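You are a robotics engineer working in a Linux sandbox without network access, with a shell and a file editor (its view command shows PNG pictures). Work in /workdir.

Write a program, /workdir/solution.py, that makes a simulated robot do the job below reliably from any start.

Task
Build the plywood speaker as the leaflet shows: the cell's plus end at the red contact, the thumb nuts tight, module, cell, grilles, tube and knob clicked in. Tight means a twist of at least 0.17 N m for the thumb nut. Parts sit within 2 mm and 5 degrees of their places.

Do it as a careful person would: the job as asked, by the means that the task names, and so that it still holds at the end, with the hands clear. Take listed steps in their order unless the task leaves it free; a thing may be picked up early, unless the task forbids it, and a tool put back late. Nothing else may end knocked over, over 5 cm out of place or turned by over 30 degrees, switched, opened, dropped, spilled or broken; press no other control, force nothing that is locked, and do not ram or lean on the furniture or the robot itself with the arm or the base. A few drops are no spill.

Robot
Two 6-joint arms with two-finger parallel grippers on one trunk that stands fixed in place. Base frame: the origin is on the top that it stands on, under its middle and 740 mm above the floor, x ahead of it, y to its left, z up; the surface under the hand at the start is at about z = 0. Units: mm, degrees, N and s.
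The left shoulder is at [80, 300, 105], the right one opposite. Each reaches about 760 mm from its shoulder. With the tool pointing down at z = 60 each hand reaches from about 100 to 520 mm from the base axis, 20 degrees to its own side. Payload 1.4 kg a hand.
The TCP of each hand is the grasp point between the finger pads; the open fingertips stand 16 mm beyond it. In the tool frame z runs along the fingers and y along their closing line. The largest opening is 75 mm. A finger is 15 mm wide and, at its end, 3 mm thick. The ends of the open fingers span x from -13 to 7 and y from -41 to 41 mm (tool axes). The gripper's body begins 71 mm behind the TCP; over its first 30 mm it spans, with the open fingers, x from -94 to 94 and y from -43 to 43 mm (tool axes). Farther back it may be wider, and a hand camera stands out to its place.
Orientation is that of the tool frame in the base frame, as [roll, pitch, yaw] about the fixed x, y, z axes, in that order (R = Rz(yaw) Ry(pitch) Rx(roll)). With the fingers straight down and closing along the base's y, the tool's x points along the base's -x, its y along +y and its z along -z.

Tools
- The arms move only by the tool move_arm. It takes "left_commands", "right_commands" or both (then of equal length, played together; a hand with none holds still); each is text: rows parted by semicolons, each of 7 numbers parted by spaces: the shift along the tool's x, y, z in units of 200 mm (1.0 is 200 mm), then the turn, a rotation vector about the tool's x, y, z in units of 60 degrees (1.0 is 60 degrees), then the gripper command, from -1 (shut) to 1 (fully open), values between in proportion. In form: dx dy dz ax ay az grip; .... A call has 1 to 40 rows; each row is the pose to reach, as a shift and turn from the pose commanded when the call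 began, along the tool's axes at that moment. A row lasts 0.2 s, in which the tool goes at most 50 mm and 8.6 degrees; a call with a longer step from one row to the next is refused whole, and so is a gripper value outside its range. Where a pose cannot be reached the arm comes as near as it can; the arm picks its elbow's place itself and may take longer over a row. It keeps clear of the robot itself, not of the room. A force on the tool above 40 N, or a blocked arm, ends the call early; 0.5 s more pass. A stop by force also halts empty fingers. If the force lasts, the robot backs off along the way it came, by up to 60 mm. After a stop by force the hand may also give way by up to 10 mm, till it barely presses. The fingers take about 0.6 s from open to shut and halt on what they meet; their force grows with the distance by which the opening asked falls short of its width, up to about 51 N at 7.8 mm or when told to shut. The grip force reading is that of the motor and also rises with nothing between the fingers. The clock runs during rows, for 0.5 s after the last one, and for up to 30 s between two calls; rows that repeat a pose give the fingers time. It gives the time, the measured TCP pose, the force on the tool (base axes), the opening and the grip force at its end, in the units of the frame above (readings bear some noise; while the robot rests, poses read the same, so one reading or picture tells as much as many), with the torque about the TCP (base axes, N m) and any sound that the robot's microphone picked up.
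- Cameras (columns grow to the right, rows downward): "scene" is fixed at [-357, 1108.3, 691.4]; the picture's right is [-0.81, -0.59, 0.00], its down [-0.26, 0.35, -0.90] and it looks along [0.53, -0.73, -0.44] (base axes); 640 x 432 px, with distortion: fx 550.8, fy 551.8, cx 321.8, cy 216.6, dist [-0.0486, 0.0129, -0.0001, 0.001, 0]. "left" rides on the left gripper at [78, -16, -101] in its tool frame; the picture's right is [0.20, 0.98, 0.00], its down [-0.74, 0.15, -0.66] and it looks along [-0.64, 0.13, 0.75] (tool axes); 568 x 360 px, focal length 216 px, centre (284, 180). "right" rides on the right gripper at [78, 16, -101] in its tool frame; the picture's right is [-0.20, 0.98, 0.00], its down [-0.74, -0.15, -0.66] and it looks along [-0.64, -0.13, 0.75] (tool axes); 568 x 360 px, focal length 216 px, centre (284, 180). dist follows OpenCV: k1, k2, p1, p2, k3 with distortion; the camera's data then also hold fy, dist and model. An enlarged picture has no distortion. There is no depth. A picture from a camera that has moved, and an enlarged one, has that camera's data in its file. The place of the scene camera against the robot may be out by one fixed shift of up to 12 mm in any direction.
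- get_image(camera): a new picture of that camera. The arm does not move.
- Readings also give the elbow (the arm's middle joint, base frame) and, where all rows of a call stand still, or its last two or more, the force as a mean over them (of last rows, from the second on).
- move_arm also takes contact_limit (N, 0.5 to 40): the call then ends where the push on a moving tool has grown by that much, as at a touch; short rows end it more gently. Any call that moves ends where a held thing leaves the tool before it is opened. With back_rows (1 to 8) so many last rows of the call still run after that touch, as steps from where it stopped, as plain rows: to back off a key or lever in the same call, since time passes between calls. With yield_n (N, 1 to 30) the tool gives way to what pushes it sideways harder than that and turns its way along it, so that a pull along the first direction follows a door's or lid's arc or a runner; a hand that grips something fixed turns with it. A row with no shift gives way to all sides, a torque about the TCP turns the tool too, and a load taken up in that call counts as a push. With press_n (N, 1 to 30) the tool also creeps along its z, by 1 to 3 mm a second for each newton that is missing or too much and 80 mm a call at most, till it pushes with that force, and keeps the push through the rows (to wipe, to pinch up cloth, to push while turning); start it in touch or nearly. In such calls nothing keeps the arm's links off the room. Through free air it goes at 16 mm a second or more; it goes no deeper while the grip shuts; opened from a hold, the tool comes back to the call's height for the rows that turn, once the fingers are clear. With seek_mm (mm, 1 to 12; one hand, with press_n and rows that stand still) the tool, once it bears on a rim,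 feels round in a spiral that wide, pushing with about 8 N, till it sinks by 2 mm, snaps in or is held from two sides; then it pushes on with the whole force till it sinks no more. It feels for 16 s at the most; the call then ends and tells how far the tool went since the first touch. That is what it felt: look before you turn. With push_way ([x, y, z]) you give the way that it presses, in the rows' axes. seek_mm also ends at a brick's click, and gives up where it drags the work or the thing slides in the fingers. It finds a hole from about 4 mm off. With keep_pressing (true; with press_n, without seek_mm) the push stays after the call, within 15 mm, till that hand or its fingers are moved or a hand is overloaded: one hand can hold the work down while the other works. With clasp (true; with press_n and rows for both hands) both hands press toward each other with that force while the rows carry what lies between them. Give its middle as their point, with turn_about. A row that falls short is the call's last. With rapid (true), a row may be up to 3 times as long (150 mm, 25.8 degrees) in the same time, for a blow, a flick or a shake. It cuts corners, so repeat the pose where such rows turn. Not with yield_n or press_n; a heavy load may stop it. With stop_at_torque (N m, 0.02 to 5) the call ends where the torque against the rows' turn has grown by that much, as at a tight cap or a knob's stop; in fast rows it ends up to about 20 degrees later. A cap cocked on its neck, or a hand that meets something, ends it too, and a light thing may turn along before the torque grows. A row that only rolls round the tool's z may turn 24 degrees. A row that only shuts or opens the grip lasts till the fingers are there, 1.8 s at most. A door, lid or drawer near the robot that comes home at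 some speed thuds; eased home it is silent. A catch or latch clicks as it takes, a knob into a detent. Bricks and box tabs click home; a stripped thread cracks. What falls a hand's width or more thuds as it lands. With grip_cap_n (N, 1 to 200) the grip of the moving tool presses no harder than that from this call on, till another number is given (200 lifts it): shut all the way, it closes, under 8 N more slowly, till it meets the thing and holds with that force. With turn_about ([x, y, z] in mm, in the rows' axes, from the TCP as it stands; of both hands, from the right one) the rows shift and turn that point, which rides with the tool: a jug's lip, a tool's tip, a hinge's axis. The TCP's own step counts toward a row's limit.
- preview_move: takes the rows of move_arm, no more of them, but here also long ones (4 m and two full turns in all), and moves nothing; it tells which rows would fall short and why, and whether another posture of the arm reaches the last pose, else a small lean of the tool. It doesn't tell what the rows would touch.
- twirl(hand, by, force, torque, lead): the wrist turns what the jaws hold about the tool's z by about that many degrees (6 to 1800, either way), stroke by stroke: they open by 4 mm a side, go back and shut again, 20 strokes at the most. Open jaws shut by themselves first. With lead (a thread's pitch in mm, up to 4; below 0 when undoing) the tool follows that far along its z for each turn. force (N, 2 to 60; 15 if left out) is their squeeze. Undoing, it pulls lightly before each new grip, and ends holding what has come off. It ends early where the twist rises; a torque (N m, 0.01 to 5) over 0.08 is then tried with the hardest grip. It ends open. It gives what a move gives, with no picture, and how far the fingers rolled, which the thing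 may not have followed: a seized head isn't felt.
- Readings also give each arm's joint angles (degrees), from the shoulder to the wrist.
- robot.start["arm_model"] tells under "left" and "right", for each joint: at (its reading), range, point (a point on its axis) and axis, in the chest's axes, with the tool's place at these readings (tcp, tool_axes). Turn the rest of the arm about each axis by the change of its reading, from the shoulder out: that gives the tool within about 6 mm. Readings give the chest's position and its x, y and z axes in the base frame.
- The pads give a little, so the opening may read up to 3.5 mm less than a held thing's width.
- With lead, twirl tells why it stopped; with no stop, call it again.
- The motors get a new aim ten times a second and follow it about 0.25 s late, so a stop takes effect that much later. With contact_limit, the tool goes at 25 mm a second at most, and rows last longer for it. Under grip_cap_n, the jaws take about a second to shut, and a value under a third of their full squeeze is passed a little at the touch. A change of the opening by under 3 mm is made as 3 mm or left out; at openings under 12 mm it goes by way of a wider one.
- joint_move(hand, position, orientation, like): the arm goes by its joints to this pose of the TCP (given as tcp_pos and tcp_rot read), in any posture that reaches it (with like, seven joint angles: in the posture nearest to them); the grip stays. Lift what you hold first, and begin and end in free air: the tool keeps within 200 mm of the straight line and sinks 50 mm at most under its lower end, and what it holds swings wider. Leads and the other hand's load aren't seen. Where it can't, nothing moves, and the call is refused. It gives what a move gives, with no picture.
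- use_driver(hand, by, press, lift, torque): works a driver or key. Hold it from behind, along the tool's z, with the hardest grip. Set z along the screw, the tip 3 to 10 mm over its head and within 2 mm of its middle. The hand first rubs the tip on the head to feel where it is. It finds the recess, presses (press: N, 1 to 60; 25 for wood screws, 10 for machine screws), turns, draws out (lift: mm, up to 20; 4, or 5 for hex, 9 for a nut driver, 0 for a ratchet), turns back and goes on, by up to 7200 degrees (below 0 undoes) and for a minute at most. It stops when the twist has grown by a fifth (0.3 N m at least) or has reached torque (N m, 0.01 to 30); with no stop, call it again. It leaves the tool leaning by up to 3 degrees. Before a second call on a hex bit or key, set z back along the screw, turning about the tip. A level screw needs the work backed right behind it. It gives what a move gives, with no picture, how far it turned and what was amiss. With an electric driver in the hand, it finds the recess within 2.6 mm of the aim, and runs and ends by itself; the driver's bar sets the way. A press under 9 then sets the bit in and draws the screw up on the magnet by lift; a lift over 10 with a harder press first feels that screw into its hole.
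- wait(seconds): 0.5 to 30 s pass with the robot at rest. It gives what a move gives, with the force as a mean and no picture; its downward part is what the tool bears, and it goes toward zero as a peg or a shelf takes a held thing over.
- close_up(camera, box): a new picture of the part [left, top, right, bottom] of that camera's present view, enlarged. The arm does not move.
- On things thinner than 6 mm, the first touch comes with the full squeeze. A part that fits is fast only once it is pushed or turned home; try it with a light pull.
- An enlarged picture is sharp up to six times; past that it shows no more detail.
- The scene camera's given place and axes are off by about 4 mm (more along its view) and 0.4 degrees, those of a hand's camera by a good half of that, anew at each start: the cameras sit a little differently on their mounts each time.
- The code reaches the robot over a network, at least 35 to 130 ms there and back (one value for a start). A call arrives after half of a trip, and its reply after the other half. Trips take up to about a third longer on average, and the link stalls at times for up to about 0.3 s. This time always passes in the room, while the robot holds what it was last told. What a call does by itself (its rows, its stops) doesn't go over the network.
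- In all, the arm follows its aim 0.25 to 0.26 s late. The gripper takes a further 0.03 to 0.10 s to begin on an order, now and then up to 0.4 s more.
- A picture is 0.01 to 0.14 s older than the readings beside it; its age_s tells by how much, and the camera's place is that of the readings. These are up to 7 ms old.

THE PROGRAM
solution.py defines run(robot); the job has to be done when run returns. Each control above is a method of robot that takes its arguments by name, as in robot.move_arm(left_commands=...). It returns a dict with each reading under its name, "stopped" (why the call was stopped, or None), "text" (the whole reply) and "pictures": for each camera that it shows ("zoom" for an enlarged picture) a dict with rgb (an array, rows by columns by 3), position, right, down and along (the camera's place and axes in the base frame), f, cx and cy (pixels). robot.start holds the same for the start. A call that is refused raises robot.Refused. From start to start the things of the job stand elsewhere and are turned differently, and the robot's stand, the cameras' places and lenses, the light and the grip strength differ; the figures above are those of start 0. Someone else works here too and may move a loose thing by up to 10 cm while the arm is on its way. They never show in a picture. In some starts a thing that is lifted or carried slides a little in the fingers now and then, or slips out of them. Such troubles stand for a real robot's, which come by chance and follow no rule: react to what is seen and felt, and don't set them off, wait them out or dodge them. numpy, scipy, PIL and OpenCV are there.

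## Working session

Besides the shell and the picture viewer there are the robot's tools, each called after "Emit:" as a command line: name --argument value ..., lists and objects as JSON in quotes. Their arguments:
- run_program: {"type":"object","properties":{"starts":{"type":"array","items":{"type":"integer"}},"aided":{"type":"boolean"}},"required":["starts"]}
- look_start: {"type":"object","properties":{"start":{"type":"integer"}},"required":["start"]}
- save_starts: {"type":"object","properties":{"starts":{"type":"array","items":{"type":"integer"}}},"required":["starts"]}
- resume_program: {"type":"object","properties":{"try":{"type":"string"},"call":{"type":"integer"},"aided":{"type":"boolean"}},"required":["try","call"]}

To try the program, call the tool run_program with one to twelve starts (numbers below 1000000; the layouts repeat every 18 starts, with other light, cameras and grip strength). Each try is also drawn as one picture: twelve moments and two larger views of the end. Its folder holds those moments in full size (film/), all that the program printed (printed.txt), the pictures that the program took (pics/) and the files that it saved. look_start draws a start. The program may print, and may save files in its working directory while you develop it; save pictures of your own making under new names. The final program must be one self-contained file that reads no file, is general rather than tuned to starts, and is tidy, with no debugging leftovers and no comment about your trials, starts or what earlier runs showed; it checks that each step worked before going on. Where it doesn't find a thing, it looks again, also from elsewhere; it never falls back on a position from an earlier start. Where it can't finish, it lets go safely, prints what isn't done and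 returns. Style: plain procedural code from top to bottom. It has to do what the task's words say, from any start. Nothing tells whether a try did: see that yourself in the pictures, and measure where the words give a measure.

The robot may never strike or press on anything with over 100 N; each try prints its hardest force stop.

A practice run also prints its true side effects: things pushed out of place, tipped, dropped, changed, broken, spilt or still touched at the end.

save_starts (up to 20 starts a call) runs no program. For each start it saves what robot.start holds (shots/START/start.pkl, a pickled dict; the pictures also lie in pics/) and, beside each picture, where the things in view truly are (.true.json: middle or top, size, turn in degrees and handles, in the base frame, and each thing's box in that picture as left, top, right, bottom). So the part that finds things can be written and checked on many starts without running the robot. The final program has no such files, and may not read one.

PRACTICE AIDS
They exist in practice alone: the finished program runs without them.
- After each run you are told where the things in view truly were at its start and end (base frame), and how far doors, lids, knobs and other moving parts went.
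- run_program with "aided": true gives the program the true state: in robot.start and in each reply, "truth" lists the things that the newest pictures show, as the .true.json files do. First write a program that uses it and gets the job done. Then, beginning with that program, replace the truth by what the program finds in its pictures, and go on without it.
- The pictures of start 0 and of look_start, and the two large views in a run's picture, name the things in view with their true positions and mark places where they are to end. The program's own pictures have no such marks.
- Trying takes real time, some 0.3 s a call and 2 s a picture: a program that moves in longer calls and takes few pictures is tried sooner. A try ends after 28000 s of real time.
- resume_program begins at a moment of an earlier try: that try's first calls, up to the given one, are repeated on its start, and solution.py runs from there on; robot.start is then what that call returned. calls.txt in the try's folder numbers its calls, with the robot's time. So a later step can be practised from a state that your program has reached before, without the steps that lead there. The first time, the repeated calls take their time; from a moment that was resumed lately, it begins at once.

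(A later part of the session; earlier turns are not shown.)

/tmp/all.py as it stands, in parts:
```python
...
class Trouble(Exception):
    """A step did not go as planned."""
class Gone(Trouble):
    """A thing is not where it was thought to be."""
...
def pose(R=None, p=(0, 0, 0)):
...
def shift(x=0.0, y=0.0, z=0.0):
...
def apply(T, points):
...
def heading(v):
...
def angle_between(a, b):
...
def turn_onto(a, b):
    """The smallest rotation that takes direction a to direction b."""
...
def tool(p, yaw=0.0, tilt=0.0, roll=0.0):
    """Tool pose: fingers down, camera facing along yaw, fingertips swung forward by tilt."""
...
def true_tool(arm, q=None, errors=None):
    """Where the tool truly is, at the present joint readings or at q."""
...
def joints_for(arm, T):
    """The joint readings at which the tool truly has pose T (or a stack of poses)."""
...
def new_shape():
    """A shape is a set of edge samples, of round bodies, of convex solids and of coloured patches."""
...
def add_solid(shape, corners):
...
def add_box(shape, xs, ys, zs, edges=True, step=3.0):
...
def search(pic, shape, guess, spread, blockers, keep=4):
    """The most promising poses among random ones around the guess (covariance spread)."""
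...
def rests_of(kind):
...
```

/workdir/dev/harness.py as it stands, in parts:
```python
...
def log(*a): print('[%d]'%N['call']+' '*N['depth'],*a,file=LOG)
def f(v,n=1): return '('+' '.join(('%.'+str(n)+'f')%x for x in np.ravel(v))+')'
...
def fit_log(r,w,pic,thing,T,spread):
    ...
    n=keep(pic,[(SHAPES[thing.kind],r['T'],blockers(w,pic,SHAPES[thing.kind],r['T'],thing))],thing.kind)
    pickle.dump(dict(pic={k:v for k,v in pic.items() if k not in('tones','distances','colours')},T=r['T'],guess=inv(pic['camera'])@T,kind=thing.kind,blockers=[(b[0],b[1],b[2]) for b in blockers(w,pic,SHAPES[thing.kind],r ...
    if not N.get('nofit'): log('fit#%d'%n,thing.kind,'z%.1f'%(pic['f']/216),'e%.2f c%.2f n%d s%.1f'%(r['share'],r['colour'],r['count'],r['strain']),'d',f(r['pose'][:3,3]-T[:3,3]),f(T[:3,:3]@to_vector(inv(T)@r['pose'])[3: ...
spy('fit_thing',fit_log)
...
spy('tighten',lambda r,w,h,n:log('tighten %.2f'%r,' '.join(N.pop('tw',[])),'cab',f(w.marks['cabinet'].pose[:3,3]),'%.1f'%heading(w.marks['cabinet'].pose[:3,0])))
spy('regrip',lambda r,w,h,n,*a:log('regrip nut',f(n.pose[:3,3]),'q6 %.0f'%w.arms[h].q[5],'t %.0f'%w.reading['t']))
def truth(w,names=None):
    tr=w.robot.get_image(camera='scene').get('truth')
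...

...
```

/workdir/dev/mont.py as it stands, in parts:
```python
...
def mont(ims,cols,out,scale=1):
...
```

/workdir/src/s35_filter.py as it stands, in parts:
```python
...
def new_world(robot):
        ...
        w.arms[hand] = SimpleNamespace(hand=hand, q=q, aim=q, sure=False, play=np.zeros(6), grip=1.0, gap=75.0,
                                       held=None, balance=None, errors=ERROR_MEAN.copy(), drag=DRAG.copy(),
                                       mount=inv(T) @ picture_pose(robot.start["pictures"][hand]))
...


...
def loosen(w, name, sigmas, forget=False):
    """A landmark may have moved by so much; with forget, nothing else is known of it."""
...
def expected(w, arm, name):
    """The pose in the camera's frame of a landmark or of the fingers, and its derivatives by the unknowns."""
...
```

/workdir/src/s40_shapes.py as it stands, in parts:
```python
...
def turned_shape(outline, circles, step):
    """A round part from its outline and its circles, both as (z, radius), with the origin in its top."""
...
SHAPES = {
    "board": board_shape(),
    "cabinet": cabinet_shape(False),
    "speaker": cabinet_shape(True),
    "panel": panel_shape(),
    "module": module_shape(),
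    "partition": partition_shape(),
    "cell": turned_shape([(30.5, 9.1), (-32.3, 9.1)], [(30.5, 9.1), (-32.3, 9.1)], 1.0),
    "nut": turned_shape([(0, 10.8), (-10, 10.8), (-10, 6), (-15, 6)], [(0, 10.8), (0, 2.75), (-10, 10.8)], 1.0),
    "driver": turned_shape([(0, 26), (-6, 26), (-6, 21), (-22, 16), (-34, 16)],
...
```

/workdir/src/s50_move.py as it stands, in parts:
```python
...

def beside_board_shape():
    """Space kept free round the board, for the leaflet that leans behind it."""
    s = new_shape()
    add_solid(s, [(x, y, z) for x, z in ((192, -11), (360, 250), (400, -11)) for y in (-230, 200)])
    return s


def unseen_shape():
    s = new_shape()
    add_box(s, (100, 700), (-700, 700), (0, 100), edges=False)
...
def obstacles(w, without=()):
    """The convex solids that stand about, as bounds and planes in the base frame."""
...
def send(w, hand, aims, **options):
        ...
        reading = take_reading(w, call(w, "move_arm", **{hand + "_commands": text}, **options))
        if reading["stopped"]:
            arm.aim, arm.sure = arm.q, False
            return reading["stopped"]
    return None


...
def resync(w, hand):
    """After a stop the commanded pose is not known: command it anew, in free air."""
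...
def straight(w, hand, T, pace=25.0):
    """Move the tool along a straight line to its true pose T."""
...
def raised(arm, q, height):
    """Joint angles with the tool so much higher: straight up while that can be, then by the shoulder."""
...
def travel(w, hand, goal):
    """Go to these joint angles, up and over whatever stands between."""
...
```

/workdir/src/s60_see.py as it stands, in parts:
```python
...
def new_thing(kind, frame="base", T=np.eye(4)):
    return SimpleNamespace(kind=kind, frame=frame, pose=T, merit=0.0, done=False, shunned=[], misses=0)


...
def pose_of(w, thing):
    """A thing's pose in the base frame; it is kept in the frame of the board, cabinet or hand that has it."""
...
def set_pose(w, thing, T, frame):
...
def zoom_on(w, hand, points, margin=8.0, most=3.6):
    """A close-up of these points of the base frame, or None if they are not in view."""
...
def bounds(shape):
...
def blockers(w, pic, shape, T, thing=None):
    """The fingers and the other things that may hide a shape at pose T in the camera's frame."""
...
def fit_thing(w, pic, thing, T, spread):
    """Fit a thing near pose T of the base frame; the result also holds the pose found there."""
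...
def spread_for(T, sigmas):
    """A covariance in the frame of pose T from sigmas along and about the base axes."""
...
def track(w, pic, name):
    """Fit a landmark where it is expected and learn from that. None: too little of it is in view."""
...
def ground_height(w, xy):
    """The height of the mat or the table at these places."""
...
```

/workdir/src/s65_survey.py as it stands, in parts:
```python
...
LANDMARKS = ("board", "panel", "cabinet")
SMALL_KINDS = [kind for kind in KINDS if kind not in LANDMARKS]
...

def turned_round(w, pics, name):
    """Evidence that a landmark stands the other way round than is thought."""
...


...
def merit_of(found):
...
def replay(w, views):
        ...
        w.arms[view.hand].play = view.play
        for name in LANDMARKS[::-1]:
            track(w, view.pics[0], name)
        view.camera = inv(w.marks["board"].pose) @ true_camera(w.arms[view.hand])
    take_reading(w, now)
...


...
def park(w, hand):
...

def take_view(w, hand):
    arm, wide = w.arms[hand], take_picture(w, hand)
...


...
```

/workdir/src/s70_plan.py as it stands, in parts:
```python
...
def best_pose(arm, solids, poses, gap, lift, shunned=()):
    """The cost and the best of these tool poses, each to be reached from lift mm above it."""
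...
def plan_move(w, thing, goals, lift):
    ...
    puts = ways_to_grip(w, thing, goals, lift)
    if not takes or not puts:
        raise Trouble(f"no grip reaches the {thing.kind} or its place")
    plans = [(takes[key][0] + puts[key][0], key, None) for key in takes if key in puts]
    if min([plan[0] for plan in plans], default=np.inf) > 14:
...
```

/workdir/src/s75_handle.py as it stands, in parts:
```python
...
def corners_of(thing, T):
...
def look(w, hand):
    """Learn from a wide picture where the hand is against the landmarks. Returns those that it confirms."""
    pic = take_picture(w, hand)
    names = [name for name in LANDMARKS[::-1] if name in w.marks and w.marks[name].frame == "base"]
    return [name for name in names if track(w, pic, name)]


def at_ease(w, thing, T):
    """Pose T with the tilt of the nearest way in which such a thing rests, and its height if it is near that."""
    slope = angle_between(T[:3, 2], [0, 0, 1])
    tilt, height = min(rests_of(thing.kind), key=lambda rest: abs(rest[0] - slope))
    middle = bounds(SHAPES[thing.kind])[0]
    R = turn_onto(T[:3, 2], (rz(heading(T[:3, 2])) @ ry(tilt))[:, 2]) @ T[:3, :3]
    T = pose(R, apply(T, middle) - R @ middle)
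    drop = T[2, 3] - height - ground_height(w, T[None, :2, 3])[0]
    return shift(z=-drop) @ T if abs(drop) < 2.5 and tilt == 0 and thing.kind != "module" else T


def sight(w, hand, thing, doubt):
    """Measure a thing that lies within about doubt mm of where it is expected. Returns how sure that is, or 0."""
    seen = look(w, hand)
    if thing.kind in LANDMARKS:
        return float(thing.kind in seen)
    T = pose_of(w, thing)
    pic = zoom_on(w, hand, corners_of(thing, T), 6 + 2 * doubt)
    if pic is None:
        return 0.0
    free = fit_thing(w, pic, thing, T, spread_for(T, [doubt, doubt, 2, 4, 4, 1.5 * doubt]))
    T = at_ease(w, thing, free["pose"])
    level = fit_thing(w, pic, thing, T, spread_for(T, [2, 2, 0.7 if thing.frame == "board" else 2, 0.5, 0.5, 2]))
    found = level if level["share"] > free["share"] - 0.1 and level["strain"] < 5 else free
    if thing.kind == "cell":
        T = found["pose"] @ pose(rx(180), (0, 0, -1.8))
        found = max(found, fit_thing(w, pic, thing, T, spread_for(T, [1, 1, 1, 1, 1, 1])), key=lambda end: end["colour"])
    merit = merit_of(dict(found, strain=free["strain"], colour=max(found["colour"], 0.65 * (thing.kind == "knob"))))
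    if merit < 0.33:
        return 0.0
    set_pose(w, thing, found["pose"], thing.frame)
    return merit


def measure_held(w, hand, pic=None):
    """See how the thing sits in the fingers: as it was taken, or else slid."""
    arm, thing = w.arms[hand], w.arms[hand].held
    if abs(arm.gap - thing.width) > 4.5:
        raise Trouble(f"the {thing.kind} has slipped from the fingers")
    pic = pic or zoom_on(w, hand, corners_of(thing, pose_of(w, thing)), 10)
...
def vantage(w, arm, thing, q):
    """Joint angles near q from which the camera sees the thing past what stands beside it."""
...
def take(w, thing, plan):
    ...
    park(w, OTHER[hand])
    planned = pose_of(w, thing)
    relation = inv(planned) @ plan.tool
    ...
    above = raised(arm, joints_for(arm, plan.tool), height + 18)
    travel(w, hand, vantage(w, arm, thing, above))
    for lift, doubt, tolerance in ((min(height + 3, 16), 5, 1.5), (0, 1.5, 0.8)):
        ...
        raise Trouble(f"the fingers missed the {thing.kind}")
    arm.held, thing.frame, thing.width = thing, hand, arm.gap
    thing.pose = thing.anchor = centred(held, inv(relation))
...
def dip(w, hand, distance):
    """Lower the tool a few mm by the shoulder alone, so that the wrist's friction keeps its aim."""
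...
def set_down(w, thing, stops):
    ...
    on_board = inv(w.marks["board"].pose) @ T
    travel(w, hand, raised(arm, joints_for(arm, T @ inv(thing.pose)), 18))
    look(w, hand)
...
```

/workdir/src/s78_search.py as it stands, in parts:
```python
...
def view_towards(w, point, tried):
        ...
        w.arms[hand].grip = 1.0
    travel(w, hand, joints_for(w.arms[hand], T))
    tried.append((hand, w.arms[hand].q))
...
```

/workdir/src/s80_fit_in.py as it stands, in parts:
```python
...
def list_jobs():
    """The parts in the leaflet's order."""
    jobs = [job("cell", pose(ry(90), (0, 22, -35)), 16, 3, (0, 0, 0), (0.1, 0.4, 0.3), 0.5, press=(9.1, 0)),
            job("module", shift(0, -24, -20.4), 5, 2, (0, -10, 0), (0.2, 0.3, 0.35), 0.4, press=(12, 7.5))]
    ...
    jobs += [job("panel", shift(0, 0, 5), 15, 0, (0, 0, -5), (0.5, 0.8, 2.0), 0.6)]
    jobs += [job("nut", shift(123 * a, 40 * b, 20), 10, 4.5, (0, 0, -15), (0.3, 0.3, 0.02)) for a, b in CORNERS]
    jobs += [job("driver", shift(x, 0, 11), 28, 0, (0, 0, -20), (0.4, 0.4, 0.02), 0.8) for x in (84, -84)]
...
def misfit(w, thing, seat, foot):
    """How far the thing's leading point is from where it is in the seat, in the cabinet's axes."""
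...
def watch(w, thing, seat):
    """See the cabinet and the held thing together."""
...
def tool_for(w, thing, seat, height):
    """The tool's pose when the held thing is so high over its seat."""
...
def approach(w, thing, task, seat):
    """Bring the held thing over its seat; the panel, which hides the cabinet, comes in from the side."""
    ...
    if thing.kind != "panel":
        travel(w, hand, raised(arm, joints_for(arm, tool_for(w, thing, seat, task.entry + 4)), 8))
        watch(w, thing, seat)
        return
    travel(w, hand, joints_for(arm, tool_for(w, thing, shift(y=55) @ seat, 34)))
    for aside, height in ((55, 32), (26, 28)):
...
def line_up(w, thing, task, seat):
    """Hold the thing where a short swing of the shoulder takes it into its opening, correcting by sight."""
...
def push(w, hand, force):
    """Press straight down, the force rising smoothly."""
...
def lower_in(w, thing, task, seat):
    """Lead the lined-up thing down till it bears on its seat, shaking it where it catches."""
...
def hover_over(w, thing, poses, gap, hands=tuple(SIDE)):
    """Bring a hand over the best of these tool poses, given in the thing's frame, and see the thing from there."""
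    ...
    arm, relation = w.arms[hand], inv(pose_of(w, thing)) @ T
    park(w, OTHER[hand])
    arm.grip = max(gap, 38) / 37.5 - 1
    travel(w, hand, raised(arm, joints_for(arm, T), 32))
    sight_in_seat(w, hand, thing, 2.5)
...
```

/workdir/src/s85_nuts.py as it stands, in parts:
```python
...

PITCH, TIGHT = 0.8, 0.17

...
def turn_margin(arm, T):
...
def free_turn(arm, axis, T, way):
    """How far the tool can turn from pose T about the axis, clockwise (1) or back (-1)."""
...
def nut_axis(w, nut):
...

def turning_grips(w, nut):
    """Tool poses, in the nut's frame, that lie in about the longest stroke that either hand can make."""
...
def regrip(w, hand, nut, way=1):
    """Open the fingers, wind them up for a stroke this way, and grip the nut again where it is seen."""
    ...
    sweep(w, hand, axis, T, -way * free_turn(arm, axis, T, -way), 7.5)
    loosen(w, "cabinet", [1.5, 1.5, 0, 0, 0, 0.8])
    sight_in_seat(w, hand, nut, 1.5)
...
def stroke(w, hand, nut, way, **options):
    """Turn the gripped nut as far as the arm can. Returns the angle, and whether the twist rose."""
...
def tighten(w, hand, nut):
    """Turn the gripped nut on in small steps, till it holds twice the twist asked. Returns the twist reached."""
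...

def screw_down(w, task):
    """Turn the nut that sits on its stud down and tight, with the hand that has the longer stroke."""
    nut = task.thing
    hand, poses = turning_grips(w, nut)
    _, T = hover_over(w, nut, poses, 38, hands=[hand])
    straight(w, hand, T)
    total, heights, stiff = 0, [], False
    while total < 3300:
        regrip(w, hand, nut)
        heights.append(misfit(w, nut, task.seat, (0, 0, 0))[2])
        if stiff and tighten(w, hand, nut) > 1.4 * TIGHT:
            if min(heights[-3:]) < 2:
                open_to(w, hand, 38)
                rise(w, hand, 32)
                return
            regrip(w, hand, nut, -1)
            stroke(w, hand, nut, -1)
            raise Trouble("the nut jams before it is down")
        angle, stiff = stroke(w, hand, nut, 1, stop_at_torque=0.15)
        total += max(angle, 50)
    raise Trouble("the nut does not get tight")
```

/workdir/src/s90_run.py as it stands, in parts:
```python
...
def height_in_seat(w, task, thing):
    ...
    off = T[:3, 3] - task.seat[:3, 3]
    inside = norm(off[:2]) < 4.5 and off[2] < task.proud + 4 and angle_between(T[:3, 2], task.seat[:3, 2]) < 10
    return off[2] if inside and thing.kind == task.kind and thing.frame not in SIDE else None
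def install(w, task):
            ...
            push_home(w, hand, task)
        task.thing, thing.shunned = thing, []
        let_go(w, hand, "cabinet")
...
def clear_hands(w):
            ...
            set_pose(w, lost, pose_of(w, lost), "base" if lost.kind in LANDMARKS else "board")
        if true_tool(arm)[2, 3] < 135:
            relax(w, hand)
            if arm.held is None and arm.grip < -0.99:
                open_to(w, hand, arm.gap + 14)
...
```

View /workdir/v/a.png

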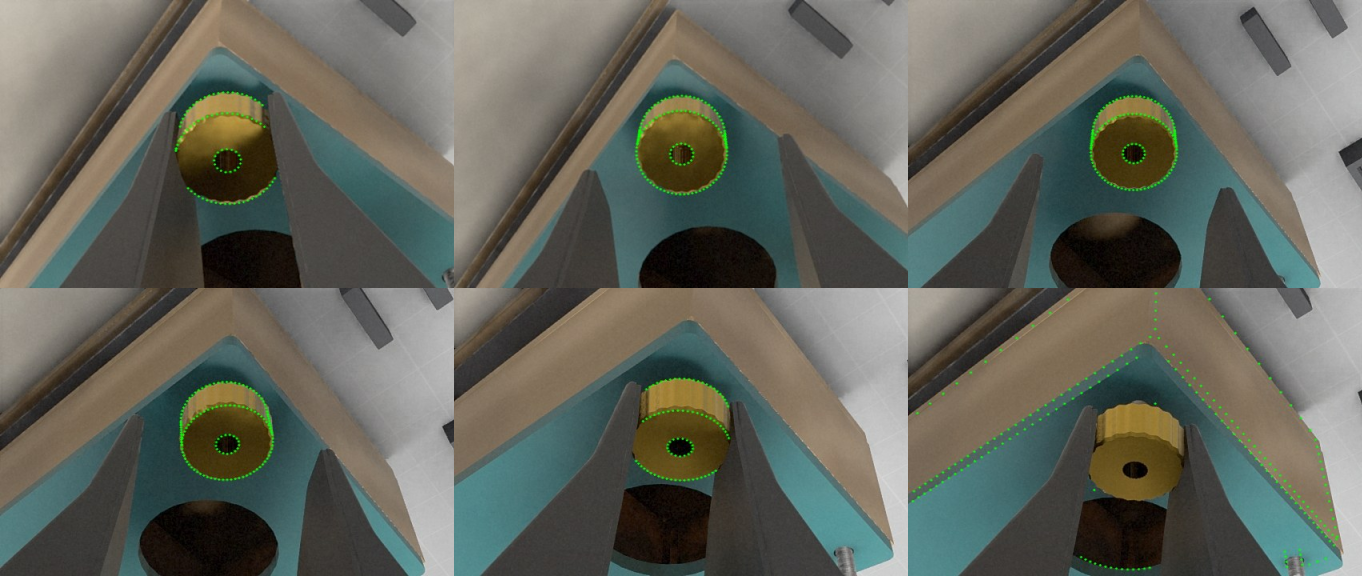

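```bash
cd /workdir && sed -n '95,240p' src/s30_fit.py; sed -n '392,425p' runs/036_start3/log.txt | grep -v "fit#[0-9]* \(board\|panel\|speaker\)" | cut -c1-130
```

```text
    keep[keep] = ~hidden(shape["solids"], eye, points[keep], -0.12)
    for other, U, margin in blockers:
        keep[keep] = ~hidden(other["solids"], inv(U)[:3, 3], apply(inv(U), seen[keep]), margin)
    return points[keep], tangents[keep]


def linearise(pic, T, points, tangents):
    """Picture places, picture normals and the places' derivatives by a small motion of the shape."""
    R, seen = T[:3, :3], apply(T, points)
    uv = project(pic, seen)
    along = project(pic, seen + 0.05 * tangents @ R.T) - uv
    normals = along[:, ::-1] * [-1, 1] / np.maximum(norm(along, axis=1, keepdims=True), 1e-9)
    lens = np.zeros((len(points), 2, 3))
    lens[:, 0, 0] = lens[:, 1, 1] = 1
    lens[:, :, 2] = -seen[:, :2] / seen[:, 2:]
    by_shift = (lens * (pic["f"] / seen[:, 2, None, None])) @ R
    by_turn = np.cross(points[:, None, :], by_shift) * (np.pi / 180)
    return uv, normals, np.concatenate([by_shift, by_turn], axis=2)


def tones(pic):
    """Brightness and two colour channels in which an edge's step hardly depends on the light."""
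    if "tones" not in pic:
        rgb = cv2.GaussianBlur(pic["rgb"].astype(np.float32), (0, 0), 0.8)
        mix = np.array([[0.3, 0.5, 0.2], [0.9, -0.9, 0], [0.35, 0.35, -0.7]], np.float32)
        pic["tones"] = (np.sqrt(rgb + 6) / 5) @ mix.T
    return pic["tones"]


def edge_distances(pic):
    """For eight directions, each pixel's distance from the nearest edge that faces that way."""
    if "distances" not in pic:
        smooth = cv2.GaussianBlur(tones(pic), (0, 0), 0.7)
        gx, gy = cv2.Sobel(smooth, cv2.CV_32F, 1, 0) / 8, cv2.Sobel(smooth, cv2.CV_32F, 0, 1) / 8
        xx, yy, xy = (gx * gx).sum(2), (gy * gy).sum(2), (gx * gy).sum(2)
        angle, size = 0.5 * np.arctan2(2 * xy, xx - yy), np.sqrt(xx + yy)
        level = max(0.016, 3.0 * float(np.median(size))) * 2000
        edges = cv2.Canny((2000 * size * np.cos(angle)).astype(np.int16), (2000 * size * np.sin(angle)).astype(np.int16),
                          level, 1.6 * level, L2gradient=True) > 0
        way = angle[edges] * 8 / np.pi
        maps = []
        for k in range(8):
            free = np.ones(edges.shape, np.uint8)
            free[edges] = np.abs(wrap(way - k, 8)) > 0.95
            maps.append(np.minimum(cv2.distanceTransform(free, cv2.DIST_L2, 3), 99))
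        pic["distances"] = np.array(maps)
    return pic["distances"]


def edge_offsets(pic, uv, normals, reach):
    """Along each normal, the offsets and weights of the edges within reach."""
    steps = np.arange(-reach - 2, reach + 3, dtype=np.float32)
    grid = uv[:, None] + steps[None, :, None] * normals[:, None]
    profile = 0
    for side in (-2.4, -1.2, 0, 1.2, 2.4):
        at = (grid + side * (normals[:, ::-1] * [-1, 1])[:, None]).astype(np.float32)
        profile = profile + cv2.remap(tones(pic), at, None, cv2.INTER_LINEAR, borderMode=cv2.BORDER_REPLICATE) / 5
    size = norm(profile[:, 2:] - profile[:, :-2], axis=2) / 2
    left, mid, right = size[:, :-2], size[:, 1:-1], size[:, 2:]
    peak = (mid > left) & (mid >= right)
    offsets = steps[2:-2] + np.where(peak, 0.5 * (right - left) / np.maximum(2 * mid - left - right, 1e-9), 0)
    return offsets, peak * mid ** 3 / (mid ** 3 + 0.022 ** 3)


def refine(pic, shape, T, guess, weight, blockers, widths=(2.5, 1.5, 1.0, 0.8)):
    """Pull pose T onto the picture's edges, held to the guess by the given information matrix."""
    result = {"T": T, "share": 0.0, "count": 0.0, "info": np.zeros((6, 6))}
    for n, width in enumerate(widths):
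        if n % 2 == 0:
            points, tangents = visible_edges(pic, shape, T, blockers)
            if len(points) < 6:
                return result
        uv, normals, motion = linearise(pic, T, points, tangents)
        rows = np.einsum("ni,nij->nj", normals, motion)
        offsets, strength = edge_offsets(pic, uv, normals, int(3 * width + 2))
        off, step = to_vector(inv(guess) @ T), np.zeros(6)
        for _ in range(4):
            match = strength * np.exp(-0.5 * ((offsets - (rows @ step)[:, None]) / width) ** 2)
            match /= match.sum(1, keepdims=True) + 0.15
            info = (rows.T * match.sum(1)) @ rows / width ** 2
            step = np.linalg.solve(info + weight, rows.T @ (match * offsets).sum(1) / width ** 2 - weight @ off)
        T = T @ from_vector(step)
    found = (strength * np.exp(-0.5 * ((offsets - (rows @ step)[:, None]) / 1.0) ** 2)).max(1)
    return {"T": T, "share": float(found.mean()), "count": float(found.sum()), "info": info}


def search(pic, shape, guess, spread, blockers, keep=4):
    """The most promising poses among random ones around the guess (covariance spread)."""
    points, tangents = visible_edges(pic, shape, guess, blockers)
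    if len(points) < 6:
        return []
    random = np.random.default_rng(1)
    chosen = random.permutation(len(points))[:160]
    points, tangents = points[chosen], tangents[chosen]
    uv, normals, motion = linearise(pic, guess, points, tangents)
    maps = edge_distances(pic)
    way = np.round(np.arctan2(normals[:, 1], normals[:, 0]) * 8 / np.pi).astype(int) % 8
    root = np.linalg.cholesky(spread)
    flat = motion.reshape(-1, 6) @ root
    gains, axes = np.linalg.eigh(flat.T @ flat / len(points))
    gains = np.sqrt(np.maximum(gains, 1e-9))
    if gains.max() < 1.5:
        return []

    def scores(trials, width):
        moves = trials @ (root @ axes).T
        turns = Rotation.from_rotvec(moves[:, 3:], degrees=True).as_matrix()
        turns = (guess[:3, :3] @ turns).transpose(0, 2, 1).astype(np.float32)
        at = project(pic, points.astype(np.float32) @ turns + apply(guess, moves[:, :3])[:, None].astype(np.float32))
        u = np.clip(at[..., 0] + 0.5, 0, maps.shape[2] - 1).astype(int)
        v = np.clip(at[..., 1] + 0.5, 0, maps.shape[1] - 1).astype(int)
        return (1 / (1 + (maps[way, v, u] / width) ** 2)).mean(1) - 0.002 * (trials ** 2).sum(1)

    width = max(gains.max() / 4, 1.5)
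    trials = random.normal(size=(3000, 6)) * 1.15
    while True:
        ranked = trials[np.argsort(-scores(trials, width))]
        best = []
        for trial in ranked[:400]:
            if sum(norm((trial - b) * gains) < 2.5 * width for b in best) < 2 and len(best) < 30:
                best.append(trial)
        best = np.array(best)
        if width <= 1.2:
            break
        jitter = random.normal(size=(30, len(best), 6)) * np.minimum(0.5, 0.6 * width / gains)
        trials = np.vstack([best, (best + jitter).reshape(-1, 6)])
        width = max(width * 0.75, 1.2)
    distinct = []
    for trial in best:
        if all(norm((trial - d) * gains) > 3 for d in distinct):
            distinct.append(trial)
    return [guess @ from_vector(root @ axes @ trial) for trial in distinct[:keep]]


def fit(pic, shape, guess, spread, blockers=(), firmness=1):
    """Find the shape near the guess (camera frame); spread holds sigmas or a covariance in its own frame."""
    spread = np.diag(np.square(spread)).astype(float) if np.ndim(spread) == 1 else spread
    weight = inv(spread)
    results = [refine(pic, shape, T, guess, firmness * weight, blockers)
               for T in [guess] + search(pic, shape, guess, spread, blockers)]

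    def merit(result):
        off = to_vector(inv(guess) @ result["T"])
        return result["share"] * result["count"] ** 0.3 * (1 - 0.004 * off @ weight @ off)

    return max(results, key=merit)
[371] ===== nut t=469 wall 776
[371] PLAN nut (212 -235 26) right cost 3.7 lean 0 stop None t=469
[372] travel right (212.4 -235.1 60.6) q (23 -12 129 59 89 4) miss (0.1 0.3 -0.3 0.3 0.3 0.1)
[374] fit#206 nut z3.6 e0.72 c0.96 n98 s1.1 d (0.0 -0.1 -1.4) (1.2 2.9 -0.0)
[374] fit#207 nut z3.6 e0.62 c0.93 n84 s1.2 d (-0.7 -0.1 -0.2) (0.1 -0.6 0.0)
[376] settle True tol 1.5 (-0.4 -0.2 0.5) (-0.5 0.4 0.2)
[378] fit#210 nut z3.6 e0.70 c1.00 n97 s1.4 d (1.1 0.2 -1.2) (0.6 3.7 0.0)
[378] fit#211 nut z3.6 e0.58 c1.00 n79 s0.8 d (-1.1 -0.1 -0.0) (0.1 -0.3 0.0)
[383] settle True tol 0.8 (-0.2 0.1 -0.8) (-0.2 0.2 0.2)
[384] open_to 0 gap 20.8 force 54
[386]  fit#212 nut z3.6 e0.69 c0.99 n59 s0.8 d (0.5 0.1 -0.0) (-0.2 -0.2 0.0)
[386]  fit#213 nut z3.6 e0.71 c0.99 n61 s0.8 d (0.6 0.1 -0.3) (-1.1 -0.5 0.0)
[386] held (-0.6 -0.1 4.2) z (0.007 0.005 -1.000) gap 20.5
[387] travel right (189.9 124.5 120.4) q (68 35 58 82 88 110) miss (0.2 -0.4 -0.2 0.4 0.2 0.2)
[389]   fit#217 nut z3.5 e0.67 c0.85 n56 s1.2 d (0.5 -0.5 -0.1) (0.3 0.6 0.0)
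[389]   fit#218 nut z3.5 e0.77 c0.84 n66 s1.2 d (-0.5 0.7 1.8) (-3.9 -3.3 -0.0)
[389]  held (0.7 0.3 2.4) z (0.094 0.014 -0.996) gap 20.5
[389] watch (1.69 -2.03 27.73)(3.4 -3.7 0.6)
[398] settle False tol 0.45 (-0.8 -5.1 -1.7) (-0.7 0.5 0.6)
[400]   fit#222 nut z3.5 e0.70 c0.94 n59 s0.4 d (0.1 -0.1 0.1) (-0.1 0.1 -0.0)
[400]   fit#223 nut z3.5 e0.73 c0.96 n62 s1.3 d (1.0 -1.2 -2.0) (3.0 4.4 -0.0)
[400]  held (0.6 0.3 2.2) z (0.093 0.017 -0.996) gap 20.5
[400] watch (6.78 0.22 10.52)(-0.6 -0.6 0.6)
[412] settle False tol 0.45 (-0.4 0.1 1.5) (0.4 0.2 0.7)
```

```bash
cd /workdir && ls runs/036_start3/pics | wc -l; ls runs/036_start3/pics | tail -3; cd dev; python3 - <<'E'
import cv2,glob
from mont import mont
ims=[]
for n in (207,211,255,217):
    im=cv2.imread(glob.glob('/workdir/runs/036_start3/dbg/%03d_*.jpg'%n)[0])
    import numpy as np
    g=(im[...,1]>200)&(im[...,0]<60)&(im[...,2]<60); ys,xs=np.nonzero(g); cx,cy=int(xs.mean()),int(ys.mean())
    ims.append(cv2.resize(im[max(cy-85,0):cy+85,cx-85:cx+85],(510,510),interpolation=cv2.INTER_CUBIC))
mont(ims,2,'/workdir/v/a.png')
E
```

```text
344
526_right.png
527_right.json
527_right.png
```

View /workdir/v/a.png

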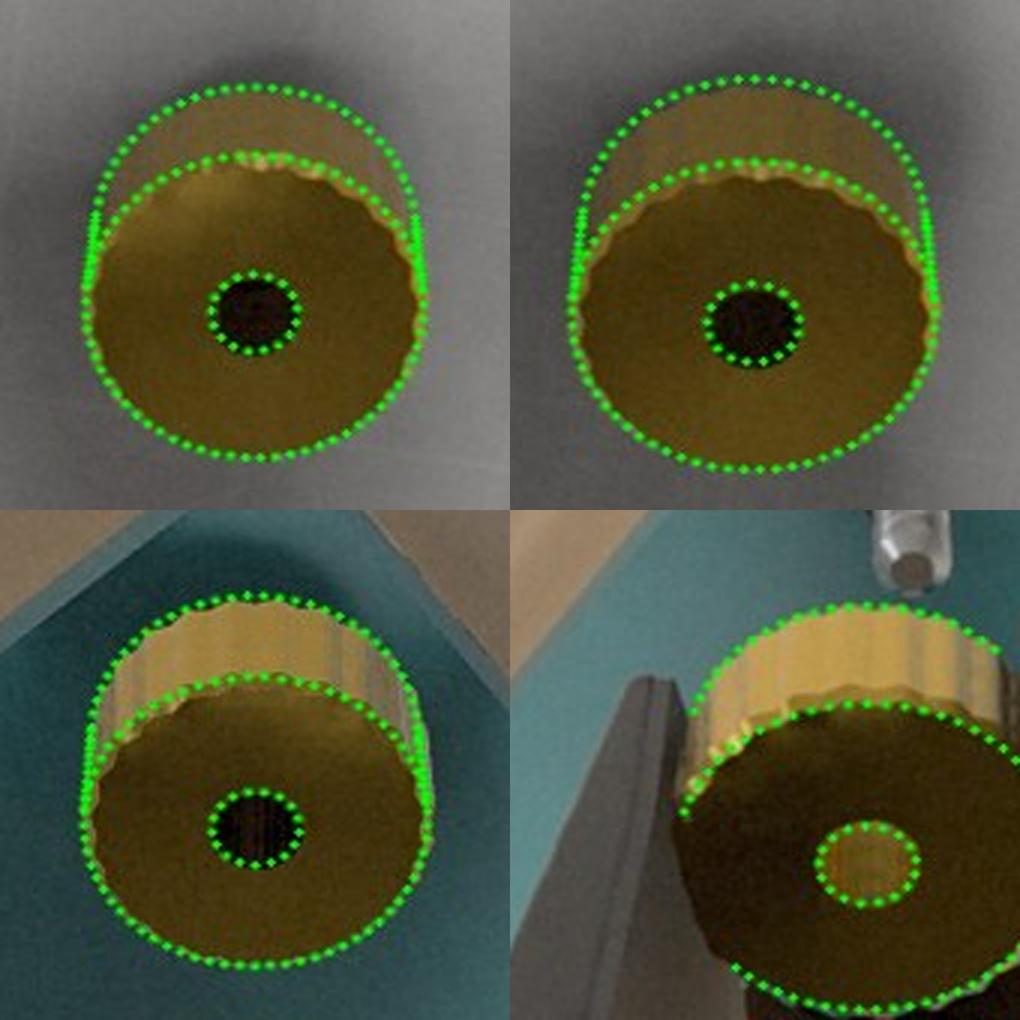

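```bash
cd /workdir && df -h . | tail -1 && du -sh runs && python3 - <<'E'
import re
def sub(path, old, new, n=1):
    s=open(path).read(); assert s.count(old)>=1, (path, old); 
    assert n==0 or s.count(old)==n, (path, old, s.count(old))
    open(path,'w').write(s.replace(old,new))
open('dev/ed.py','w').write('''def sub(path, old, new, n=1):
    path='/workdir/'+path; s=open(path).read(); assert s.count(old)==n, (path, old[:60], s.count(old))
    open(path,'w').write(s.replace(old,new))
def setdef(path, name, new):
    """replace a top-level def (through the line before the next top-level statement)"""
    import re
    path='/workdir/'+path; s=open(path).read()
    m=re.search(r'^def %s\\(.*?(?=^\\S|\\Z)'%name, s[0:], re.S|re.M)
    start=s.index('def %s('%name) if s.startswith('def %s('%name) else s.index('\\ndef %s('%name)+1
    m=re.search(r'\\n\\n\\n(?=\\S)', s[start:]); end=start+m.start()+1 if m else len(s)
    body=new.strip('\\n')+'\\n' if new.strip() else ''
    open(path,'w').write(s[:start]+body+s[end+(0 if body else 2):])
''')
E
cd dev && python3 - <<'E'
from ed import *
# keep-outs
setdef('src/s50_move.py','beside_board_shape','''
def beside_board_shape():
    """Space kept free round the board, for the leaflet that leans behind it and for what lies at its ends."""
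    s = new_shape()
    add_solid(s, [(x, y, z) for x, z in ((192, -11), (360, 250), (400, -11)) for y in (-230, 200)])
    add_solid(s, [(x, y, z) for y, z in ((370, -11), (370, 25), (420, 100), (660, 100), (660, -11)) for x in (-230, 75)])
    add_box(s, (-120, 185), (-660, -378), (-11, 28), edges=False)
    return s
''')
sub('src/s50_move.py','''        if reading["stopped"]:
            arm.aim, arm.sure = arm.q, False
            return reading["stopped"]
''','''        if reading["stopped"] or "out of reach" in reading["text"]:
            arm.aim, arm.sure = arm.q, False
            return reading["stopped"] or "the arm cannot get there"
''')
sub('src/s35_filter.py','held=None, balance=None,','held=None, bearing=False, balance=None,')
sub('src/s60_see.py','shunned=[], misses=0)','shunned=[], misses=0, seat=None)')
sub('src/s65_survey.py','''        for name in LANDMARKS[::-1]:
            track(w, view.pics[0], name)
''','''        for name in standing_marks(w):
            track(w, view.pics[0], name)
''')
sub('src/s65_survey.py','''def turned_round(''','''def standing_marks(w):
    return [name for name in LANDMARKS[::-1] if name in w.marks and w.marks[name].frame == "base"]


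def turned_round(''')
sub('src/s75_handle.py','''    names = [name for name in LANDMARKS[::-1] if name in w.marks and w.marks[name].frame == "base"]
    return [name for name in names if track(w, pic, name)]''','''    return [name for name in standing_marks(w) if track(w, pic, name)]''')
sub('src/s65_survey.py','''def take_view(''','''def reach(w, hand, goal):
    """Travel with the other hand out of the way, unless that one is holding the work down."""
    if not w.arms[OTHER[hand]].bearing:
        park(w, OTHER[hand])
    travel(w, hand, goal)


def take_view(''')
sub('src/s75_handle.py','''    park(w, OTHER[hand])
    planned =''','''    planned =''')
sub('src/s75_handle.py','    travel(w, hand, vantage(w, arm, thing, above))','    reach(w, hand, vantage(w, arm, thing, above))')
sub('src/s75_handle.py','    travel(w, hand, raised(arm, joints_for(arm, T @ inv(thing.pose)), 18))','    reach(w, hand, raised(arm, joints_for(arm, T @ inv(thing.pose)), 18))')
sub('src/s78_search.py','''    park(w, OTHER[hand])
''','')
sub('src/s78_search.py','    travel(w, hand, joints_for(w.arms[hand], T))','    reach(w, hand, joints_for(w.arms[hand], T))')
sub('src/s80_fit_in.py','        travel(w, hand, raised(arm, joints_for(arm, tool_for(','        reach(w, hand, raised(arm, joints_for(arm, tool_for(')
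sub('src/s80_fit_in.py','    travel(w, hand, joints_for(arm, tool_for(w, thing, shift(y=55)','    reach(w, hand, joints_for(arm, tool_for(w, thing, shift(y=55)')
sub('src/s80_fit_in.py','''    park(w, OTHER[hand])
    arm.grip = max(gap, 38) / 37.5 - 1
    travel(''','''    arm.grip = max(gap, 38) / 37.5 - 1
    reach(''')
sub('src/s70_plan.py','''    if not takes or not puts:
        raise Trouble(f"no grip reaches the {thing.kind} or its place")
''','''    if not takes:
        raise Gone(thing)
    if not puts:
        raise Trouble(f"no grip reaches the {thing.kind}'s place")
''')
# resting constraints
setdef('src/s75_handle.py','at_ease','''
def at_ease(w, thing, T):
    """Pose T with the tilt of the nearest way in which such a thing rests, and its height if it is near that."""
    slope, ground = angle_between(T[:3, 2], [0, 0, 1]), ground_height(w, T[None, :2, 3])[0]
    tilt, height = min(rests_of(thing.kind), key=lambda rest: abs(rest[0] - slope) + 0.3 * abs(T[2, 3] - rest[1] - ground))
    middle = bounds(SHAPES[thing.kind])[0]
    R = turn_onto(T[:3, 2], (rz(heading(T[:3, 2])) @ ry(tilt))[:, 2]) @ T[:3, :3]
    T = pose(R, apply(T, middle) - R @ middle)
    drop = T[2, 3] - height - ground
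    return shift(z=-drop) @ T if drop < 4.5 else T


def in_line(w, thing, T):
    """Pose T moved into line with the thing's seat, at the height that it has."""
    seat = w.marks["cabinet"].pose @ thing.seat
    seat = seat @ pose(rz(heading((inv(seat) @ T)[:3, 0]))) if thing.kind in ROUND else seat
    return shift(z=T[2, 3] - seat[2, 3]) @ seat
''')
setdef('src/s75_handle.py','sight','''
def sight(w, hand, thing, doubt):
    """Measure a thing that lies within about doubt mm of where it is expected. Returns how sure that is, or 0."""
    seen = look(w, hand)
    if thing.kind in LANDMARKS:
        return float(thing.kind in seen)
    pic = zoom_on(w, hand, corners_of(thing, pose_of(w, thing)), 6 + 2 * doubt)
    if pic is None:
        return 0.0
    if thing.frame == "cabinet":
        track(w, pic, "cabinet")
    T = pose_of(w, thing)
    free = fit_thing(w, pic, thing, T, spread_for(T, [doubt, doubt, 2, 4, 4, 1.5 * doubt]))
    if thing.seat is None:
        T, sigmas = at_ease(w, thing, free["pose"]), [2.5, 2.5, 0.5 if thing.frame == "board" else 2, 0.5, 0.5, 2]
    else:
        T, sigmas = in_line(w, thing, free["pose"]), [0.4, 0.4, 3, 0.7, 0.7, 0.7]
    level = fit_thing(w, pic, thing, T, spread_for(T, sigmas))
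    found = level if level["share"] > free["share"] - 0.13 and level["strain"] < 4 else free
    if thing.kind == "cell" and thing.seat is None:
        T = found["pose"] @ pose(rx(180), (0, 0, -1.8))
        found = max(found, fit_thing(w, pic, thing, T, spread_for(T, [2, 2, 0.5, 0.5, 0.5, 1])), key=lambda end: end["colour"])
    merit = merit_of(dict(found, strain=free["strain"], colour=max(found["colour"], 0.65 * (thing.kind == "knob"))))
    if merit < 0.33:
        return 0.0
    set_pose(w, thing, found["pose"], thing.frame)
    return merit
''')
sub('src/s75_handle.py','    arm.held, thing.frame, thing.width = thing, hand, arm.gap','    arm.held, thing.frame, thing.width, thing.seat = thing, hand, arm.gap, None')
sub('src/s40_shapes.py','''turned_shape([(0, 10.8), (-10, 10.8), (-10, 6), (-15, 6)], [(0, 10.8), (0, 2.75), (-10, 10.8)], 1.0),''',
 '''turned_shape([(0, 10.3), (-0.5, 10.8), (-9.5, 10.8), (-10, 6), (-15, 6)], [(0, 10.3), (0, 2.75), (-9.5, 10.8)], 1.0),''')
sub('src/s40_shapes.py','[(30.5, 9.1), (-32.3, 9.1)], 1.0)','[(30.5, 9.1), (17, 9.1), (-32.3, 9.1)], 1.0)')
sub('src/s80_fit_in.py','(0, 22, -35)), 16, 3,','(0, 22, -35)), 16, 6.5,')
sub('src/s80_fit_in.py','20), 10, 4.5,','20), 10, 5,')
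setdef('src/s80_fit_in.py','lead_in','''
def draw_back(w, thing, task, seat):
    """Lift the thing out of its opening. False: the seat holds it fast, so it has been lowered again."""
    hand = thing.frame
    before = true_tool(w.arms[hand])
    straight(w, hand, tool_for(w, thing, seat, task.entry + task.clear + 2))
    try:
        watch(w, thing, seat)
        return True
    except Gone:
        straight(w, hand, before)
        loosen(w, "cabinet", [3, 3, 0.5, 0.3, 0.3, 2])
        watch(w, thing, seat)
        return False


def lead_in(w, thing, task, seat):
    """Lead the held thing into its seat; where it catches, draw it back and try a little to the side."""
    approach(w, thing, task, seat)
    for x, y in ((0, 0), (0, 0), (0.7, 0), (-0.7, 0), (0, 0.7), (0, -0.7)):
        line_up(w, thing, task, shift(x, y) @ seat)
        if lower_in(w, thing, task, seat) or not draw_back(w, thing, task, seat):
            return
    thing.shunned.append(w.arms[thing.frame].q)
    raise Trouble(f"the {thing.kind} does not go into its place")
''')
sub('src/s90_run.py','off[2] < task.proud + 4 and','off[2] < task.proud + (2.5 if task.kind == "nut" else 4) and')
sub('src/s90_run.py','task.thing, thing.shunned = thing, []','task.thing, thing.shunned, thing.seat = thing, [], seat')
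sub('src/s90_run.py','''        if true_tool(arm)[2, 3] < 135:
''','''        arm.bearing = False
        if true_tool(arm)[2, 3] < 135:
''')
# nuts with a holding hand
setdef('src/s85_nuts.py','turning_grips','''
def turning_grips(w, hand, nut):
    """Tool poses, in the nut's frame, that lie in about the longest stroke that the hand can make."""
    arm, axis, strokes = w.arms[hand], nut_axis(w, nut), []
    for yaw in range(0, 360, 30):
        T = tool(axis[:3, 3] + [0, 0, 5], yaw)
        if turn_margin(arm, T) > 0:
            strokes.append((free_turn(arm, axis, T, 1) + free_turn(arm, axis, T, -1), inv(pose_of(w, nut)) @ T))
    if not strokes:
        raise Trouble("the hand cannot turn the nut")
    longest = max(angle for angle, _ in strokes)
    return np.array([T for angle, T in strokes if angle > longest - 15])


def hold_down(w, hand, end):
    """Bear with shut fingers on one end of the speaker, so that it cannot turn with a nut."""
    arm, cabinet = w.arms[hand], w.marks["cabinet"]
    poses = [cabinet.pose @ tool((120 * end, 0, 21), yaw) for yaw in (90, 270, 75, 105, 255, 285)]
    _, T = best_pose(arm, obstacles(w, [cabinet]), np.array(poses), 0, 15)
    if T is None:
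        raise Trouble("the hand cannot hold the speaker down")
    relation, arm.grip = inv(cabinet.pose) @ T, -1.0
    reach(w, hand, raised(arm, joints_for(arm, T), 25))
    if "cabinet" not in look(w, hand):
        raise Gone(cabinet)
    straight(w, hand, shift(z=3) @ cabinet.pose @ relation)
    settle(w, hand, shift(z=3) @ cabinet.pose @ relation, 1.5, (0, 0, 16), (0.3, 0.3, 0.1))
    dip(w, hand, 5)
    push(w, hand, HOLD)
    arm.bearing = True


def keep_holding(w, hand):
    if w.reading[hand + "_ft_force"][2] < HOLD / 3:
        resync(w, hand)
        push(w, hand, HOLD)
''')
sub('src/s85_nuts.py','PITCH, TIGHT = 0.8, 0.17','PITCH, TIGHT, HOLD = 0.8, 0.17, 18')
setdef('src/s85_nuts.py','screw_down','''
def screw_down(w, task):
    """Turn the nut that sits on its stud down and tight with the nearer hand, while the other holds the speaker."""
    nut = task.thing
    hand = "left" if pose_of(w, nut)[1, 3] > w.marks["cabinet"].pose[1, 3] else "right"
    hold_down(w, OTHER[hand], -np.sign(task.seat[0, 3]))
    _, T = hover_over(w, nut, turning_grips(w, hand, nut), 38, hands=[hand])
    straight(w, hand, T)
    total, heights, stiff = 0, [], False
    while total < 3300:
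        regrip(w, hand, nut)
        keep_holding(w, OTHER[hand])
        heights.append(misfit(w, nut, task.seat, (0, 0, 0))[2])
        if stiff and tighten(w, hand, nut) > 1.4 * TIGHT:
            if min(heights[-3:]) < 2:
                clear_hands(w)
                return
            regrip(w, hand, nut, -1)
            stroke(w, hand, nut, -1)
            raise Trouble("the nut jams before it is down")
        angle, stiff = stroke(w, hand, nut, 1, stop_at_torque=0.15)
        total += max(angle, 50)
    raise Trouble("the nut does not get tight")
''')
sub('src/s85_nuts.py','loosen(w, "cabinet", [1.5, 1.5, 0, 0, 0, 0.8])','loosen(w, "cabinet", [1, 1, 0, 0, 0, 0.5])')
sub('src/s90_run.py','''            if arm.held is None and arm.grip < -0.99:''','''            if arm.held is None and arm.grip < -0.99 and arm.gap > 2:''')
# harness
sub('dev/harness.py',"""    pickle.dump(dict(pic={k:v for k,v in pic.items() if k not in('tones','distances','colours')},T=r['T'],guess=inv(pic['camera'])@T,kind=thing.kind,blockers=[(b[0],b[1],b[2]) for b in blockers(w,pic,SHAPES[thing.kind],r['T'],thing)]),open('dbg/%03d.pkl'%n,'wb')) if N.get('pkl') else 0
""","""    if thing.kind in SMALL_KINDS:
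        names={id(s):k for k,s in SHAPES.items()}; arm=w.arms[pic['hand']]
        pickle.dump(dict(pic={k:v for k,v in pic.items() if k not in('tones','distances','colours','rgb','fingers')},jpg=cv2.imencode('.jpg',pic['rgb'],[1,97])[1],gap=arm.gap,T=r['T'],guess=inv(pic['camera'])@T,spread=spread,kind=thing.kind,frame=thing.frame,seat=thing.seat,board=w.marks['board'].pose,cabinet=pose_of(w,w.marks['cabinet']),tool=true_tool(arm),blockers=[(names.get(id(b[0]),'fingers'),b[1],b[2]) for b in blockers(w,pic,SHAPES[thing.kind],r['T'],thing)]),open('dbg/%03d.pkl'%n,'wb'))
""")
sub('dev/harness.py',"""'q6 %.0f'%w.arms[h].q[5],""","""'q6 %.0f'%w.arms[h].q[5],'hold',f(w.reading[OTHER[h]+'_ft_force'],0),""")
sub('dev/harness.py',"""def truth(""","""_settle=lib.settle; _send=lib.send
def send(w,h,aims,**k):
    r=_send(w,h,aims,**k)
    if 'trace' in N: N['trace'].append(w.arms[h].q.copy())
    return r
lib.send=send
def settle(w,h,T,tol,*a):
    N['trace']=[w.arms[h].q.copy()]
    try: r=_settle(w,h,T,tol,*a)
    finally: tr=N.pop('trace')
    if not r and norm(true_tool(w.arms[h])[:3,3]-T[:3,3])>2.5: g=joints_for(w.arms[h],T); log('TRACE goal',f(g,0),' '.join(f(q-g) for q in tr[:8]))
    return r
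lib.settle=settle
def truth(""")
E
python3 -c "import lib" && cat t_plan.py | head -40
```

```text
/dev/vda        252G  4.0G   78G   5% /
2.1G	runs
from lib import *
from truth import truth
import sys
def world(k):
    st=pickle.load(open(f'/workdir/shots/{k}/start.pkl','rb')); w=new_world(SimpleNamespace(start=st)); TR=truth(k); w.surveyed=True
    for t in TR:
        kind=t['kind']; c=np.array(t['centre'],float)
        if kind=='board': add_landmark(w,kind,pose(None,[c[0],c[1],11]))
        elif kind in LANDMARKS: add_landmark(w,kind,pose(rz(t['yaw']),[c[0],c[1],26 if kind=='panel' else 71]))
    B=w.marks['board'].pose
    for kind,hs in dict(module=[(-110,205)],tube=[(10,-205)],partition=[(0,200),(0,260)],nut=[(-115,-200),(-60,-255),(-60,-200)]).items():
        for h in hs:
            c=apply(B,[*h,0])
            if sum(t['kind']==kind for t in TR)<KINDS[kind][0] and all(norm(c[:2]-t['centre'][:2])>25 for t in TR): TR.append(dict(kind=kind,centre=[c[0],c[1],dict(module=39,tube=26,partition=34,nut=19)[kind]],yaw=-90,tilt=0))
    for t in TR:
        kind=t['kind']; c=np.array(t['centre'],float)
        if kind in LANDMARKS: continue
        R=rz(t['yaw'])@ry(90 if kind=='cell' else t['tilt']); th=new_thing(kind)
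        set_pose(w,th,pose(R,c-R@bounds(SHAPES[kind])[0]+[0,0,.3]),'board'); w.things.append(th)
    return w
SEATS=[('cell',pose(ry(90),(0,22,-35)),0),('module',shift(0,-24,-20.4),24),('partition',shift(44,0,0.3),50),('partition',shift(-44,0,.3),50),('panel',shift(0,0,5),22)]
SEATS+=[('nut',shift(123*a,40*b,20),14) for a,b in CORNERS]+[('driver',shift(84*a,0,11),32) for a in(1,-1)]+[('grille',shift(84*a,0,15),10) for a in(1,-1)]+[('tube',shift(0,22,12),27),('knob',shift(0,-24,23),15)]
if __name__=='__main__':
  for k in map(int,sys.argv[1:]):
    w=world(k); t0=time.time(); cab=w.marks['cabinet']; B=w.marks['board'].pose; sol=obstacles(w,[cab]); s=f'{k} '
    G=[B@pose(rz(-90),(-100,y,60)) for y in range(-50,51,5)]; G=[T for T in G if free_gap(sol,'cabinet',T)>9]
    G=min(G,key=lambda T:abs(T[1,3]-10)); s+='(%d,%d) '%tuple(G[:2,3])
    def pl(th,goals,lift):
        try: p=plan_move(w,th,goals,lift); return '%s%s%.0f%s '%(th.kind[:2],p.hand[0].upper(),p.cost,'*'*(p.stops is not None))
        except Trouble: return th.kind[:2]+'XXX%d,%d '%(len(ways_to_grip(w,th,[pose_of(w,th)],12)),len(ways_to_grip(w,th,goals,lift)))
    s+=pl(cab,[G],15); cab.pose=G
    for kind,S,lift in SEATS:
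        th=[t for t in w.things if t.kind==kind and not t.done]
        if not th: continue
        th=th[0]; s+=pl(th,[G@S],lift or 48); th.done=True; set_pose(w,th,G@S,'cabinet')
        if kind=='panel': w.things.remove(th); cab.kind='speaker'
    print(s,'%.0fs'%(time.time()-t0),flush=True)
```

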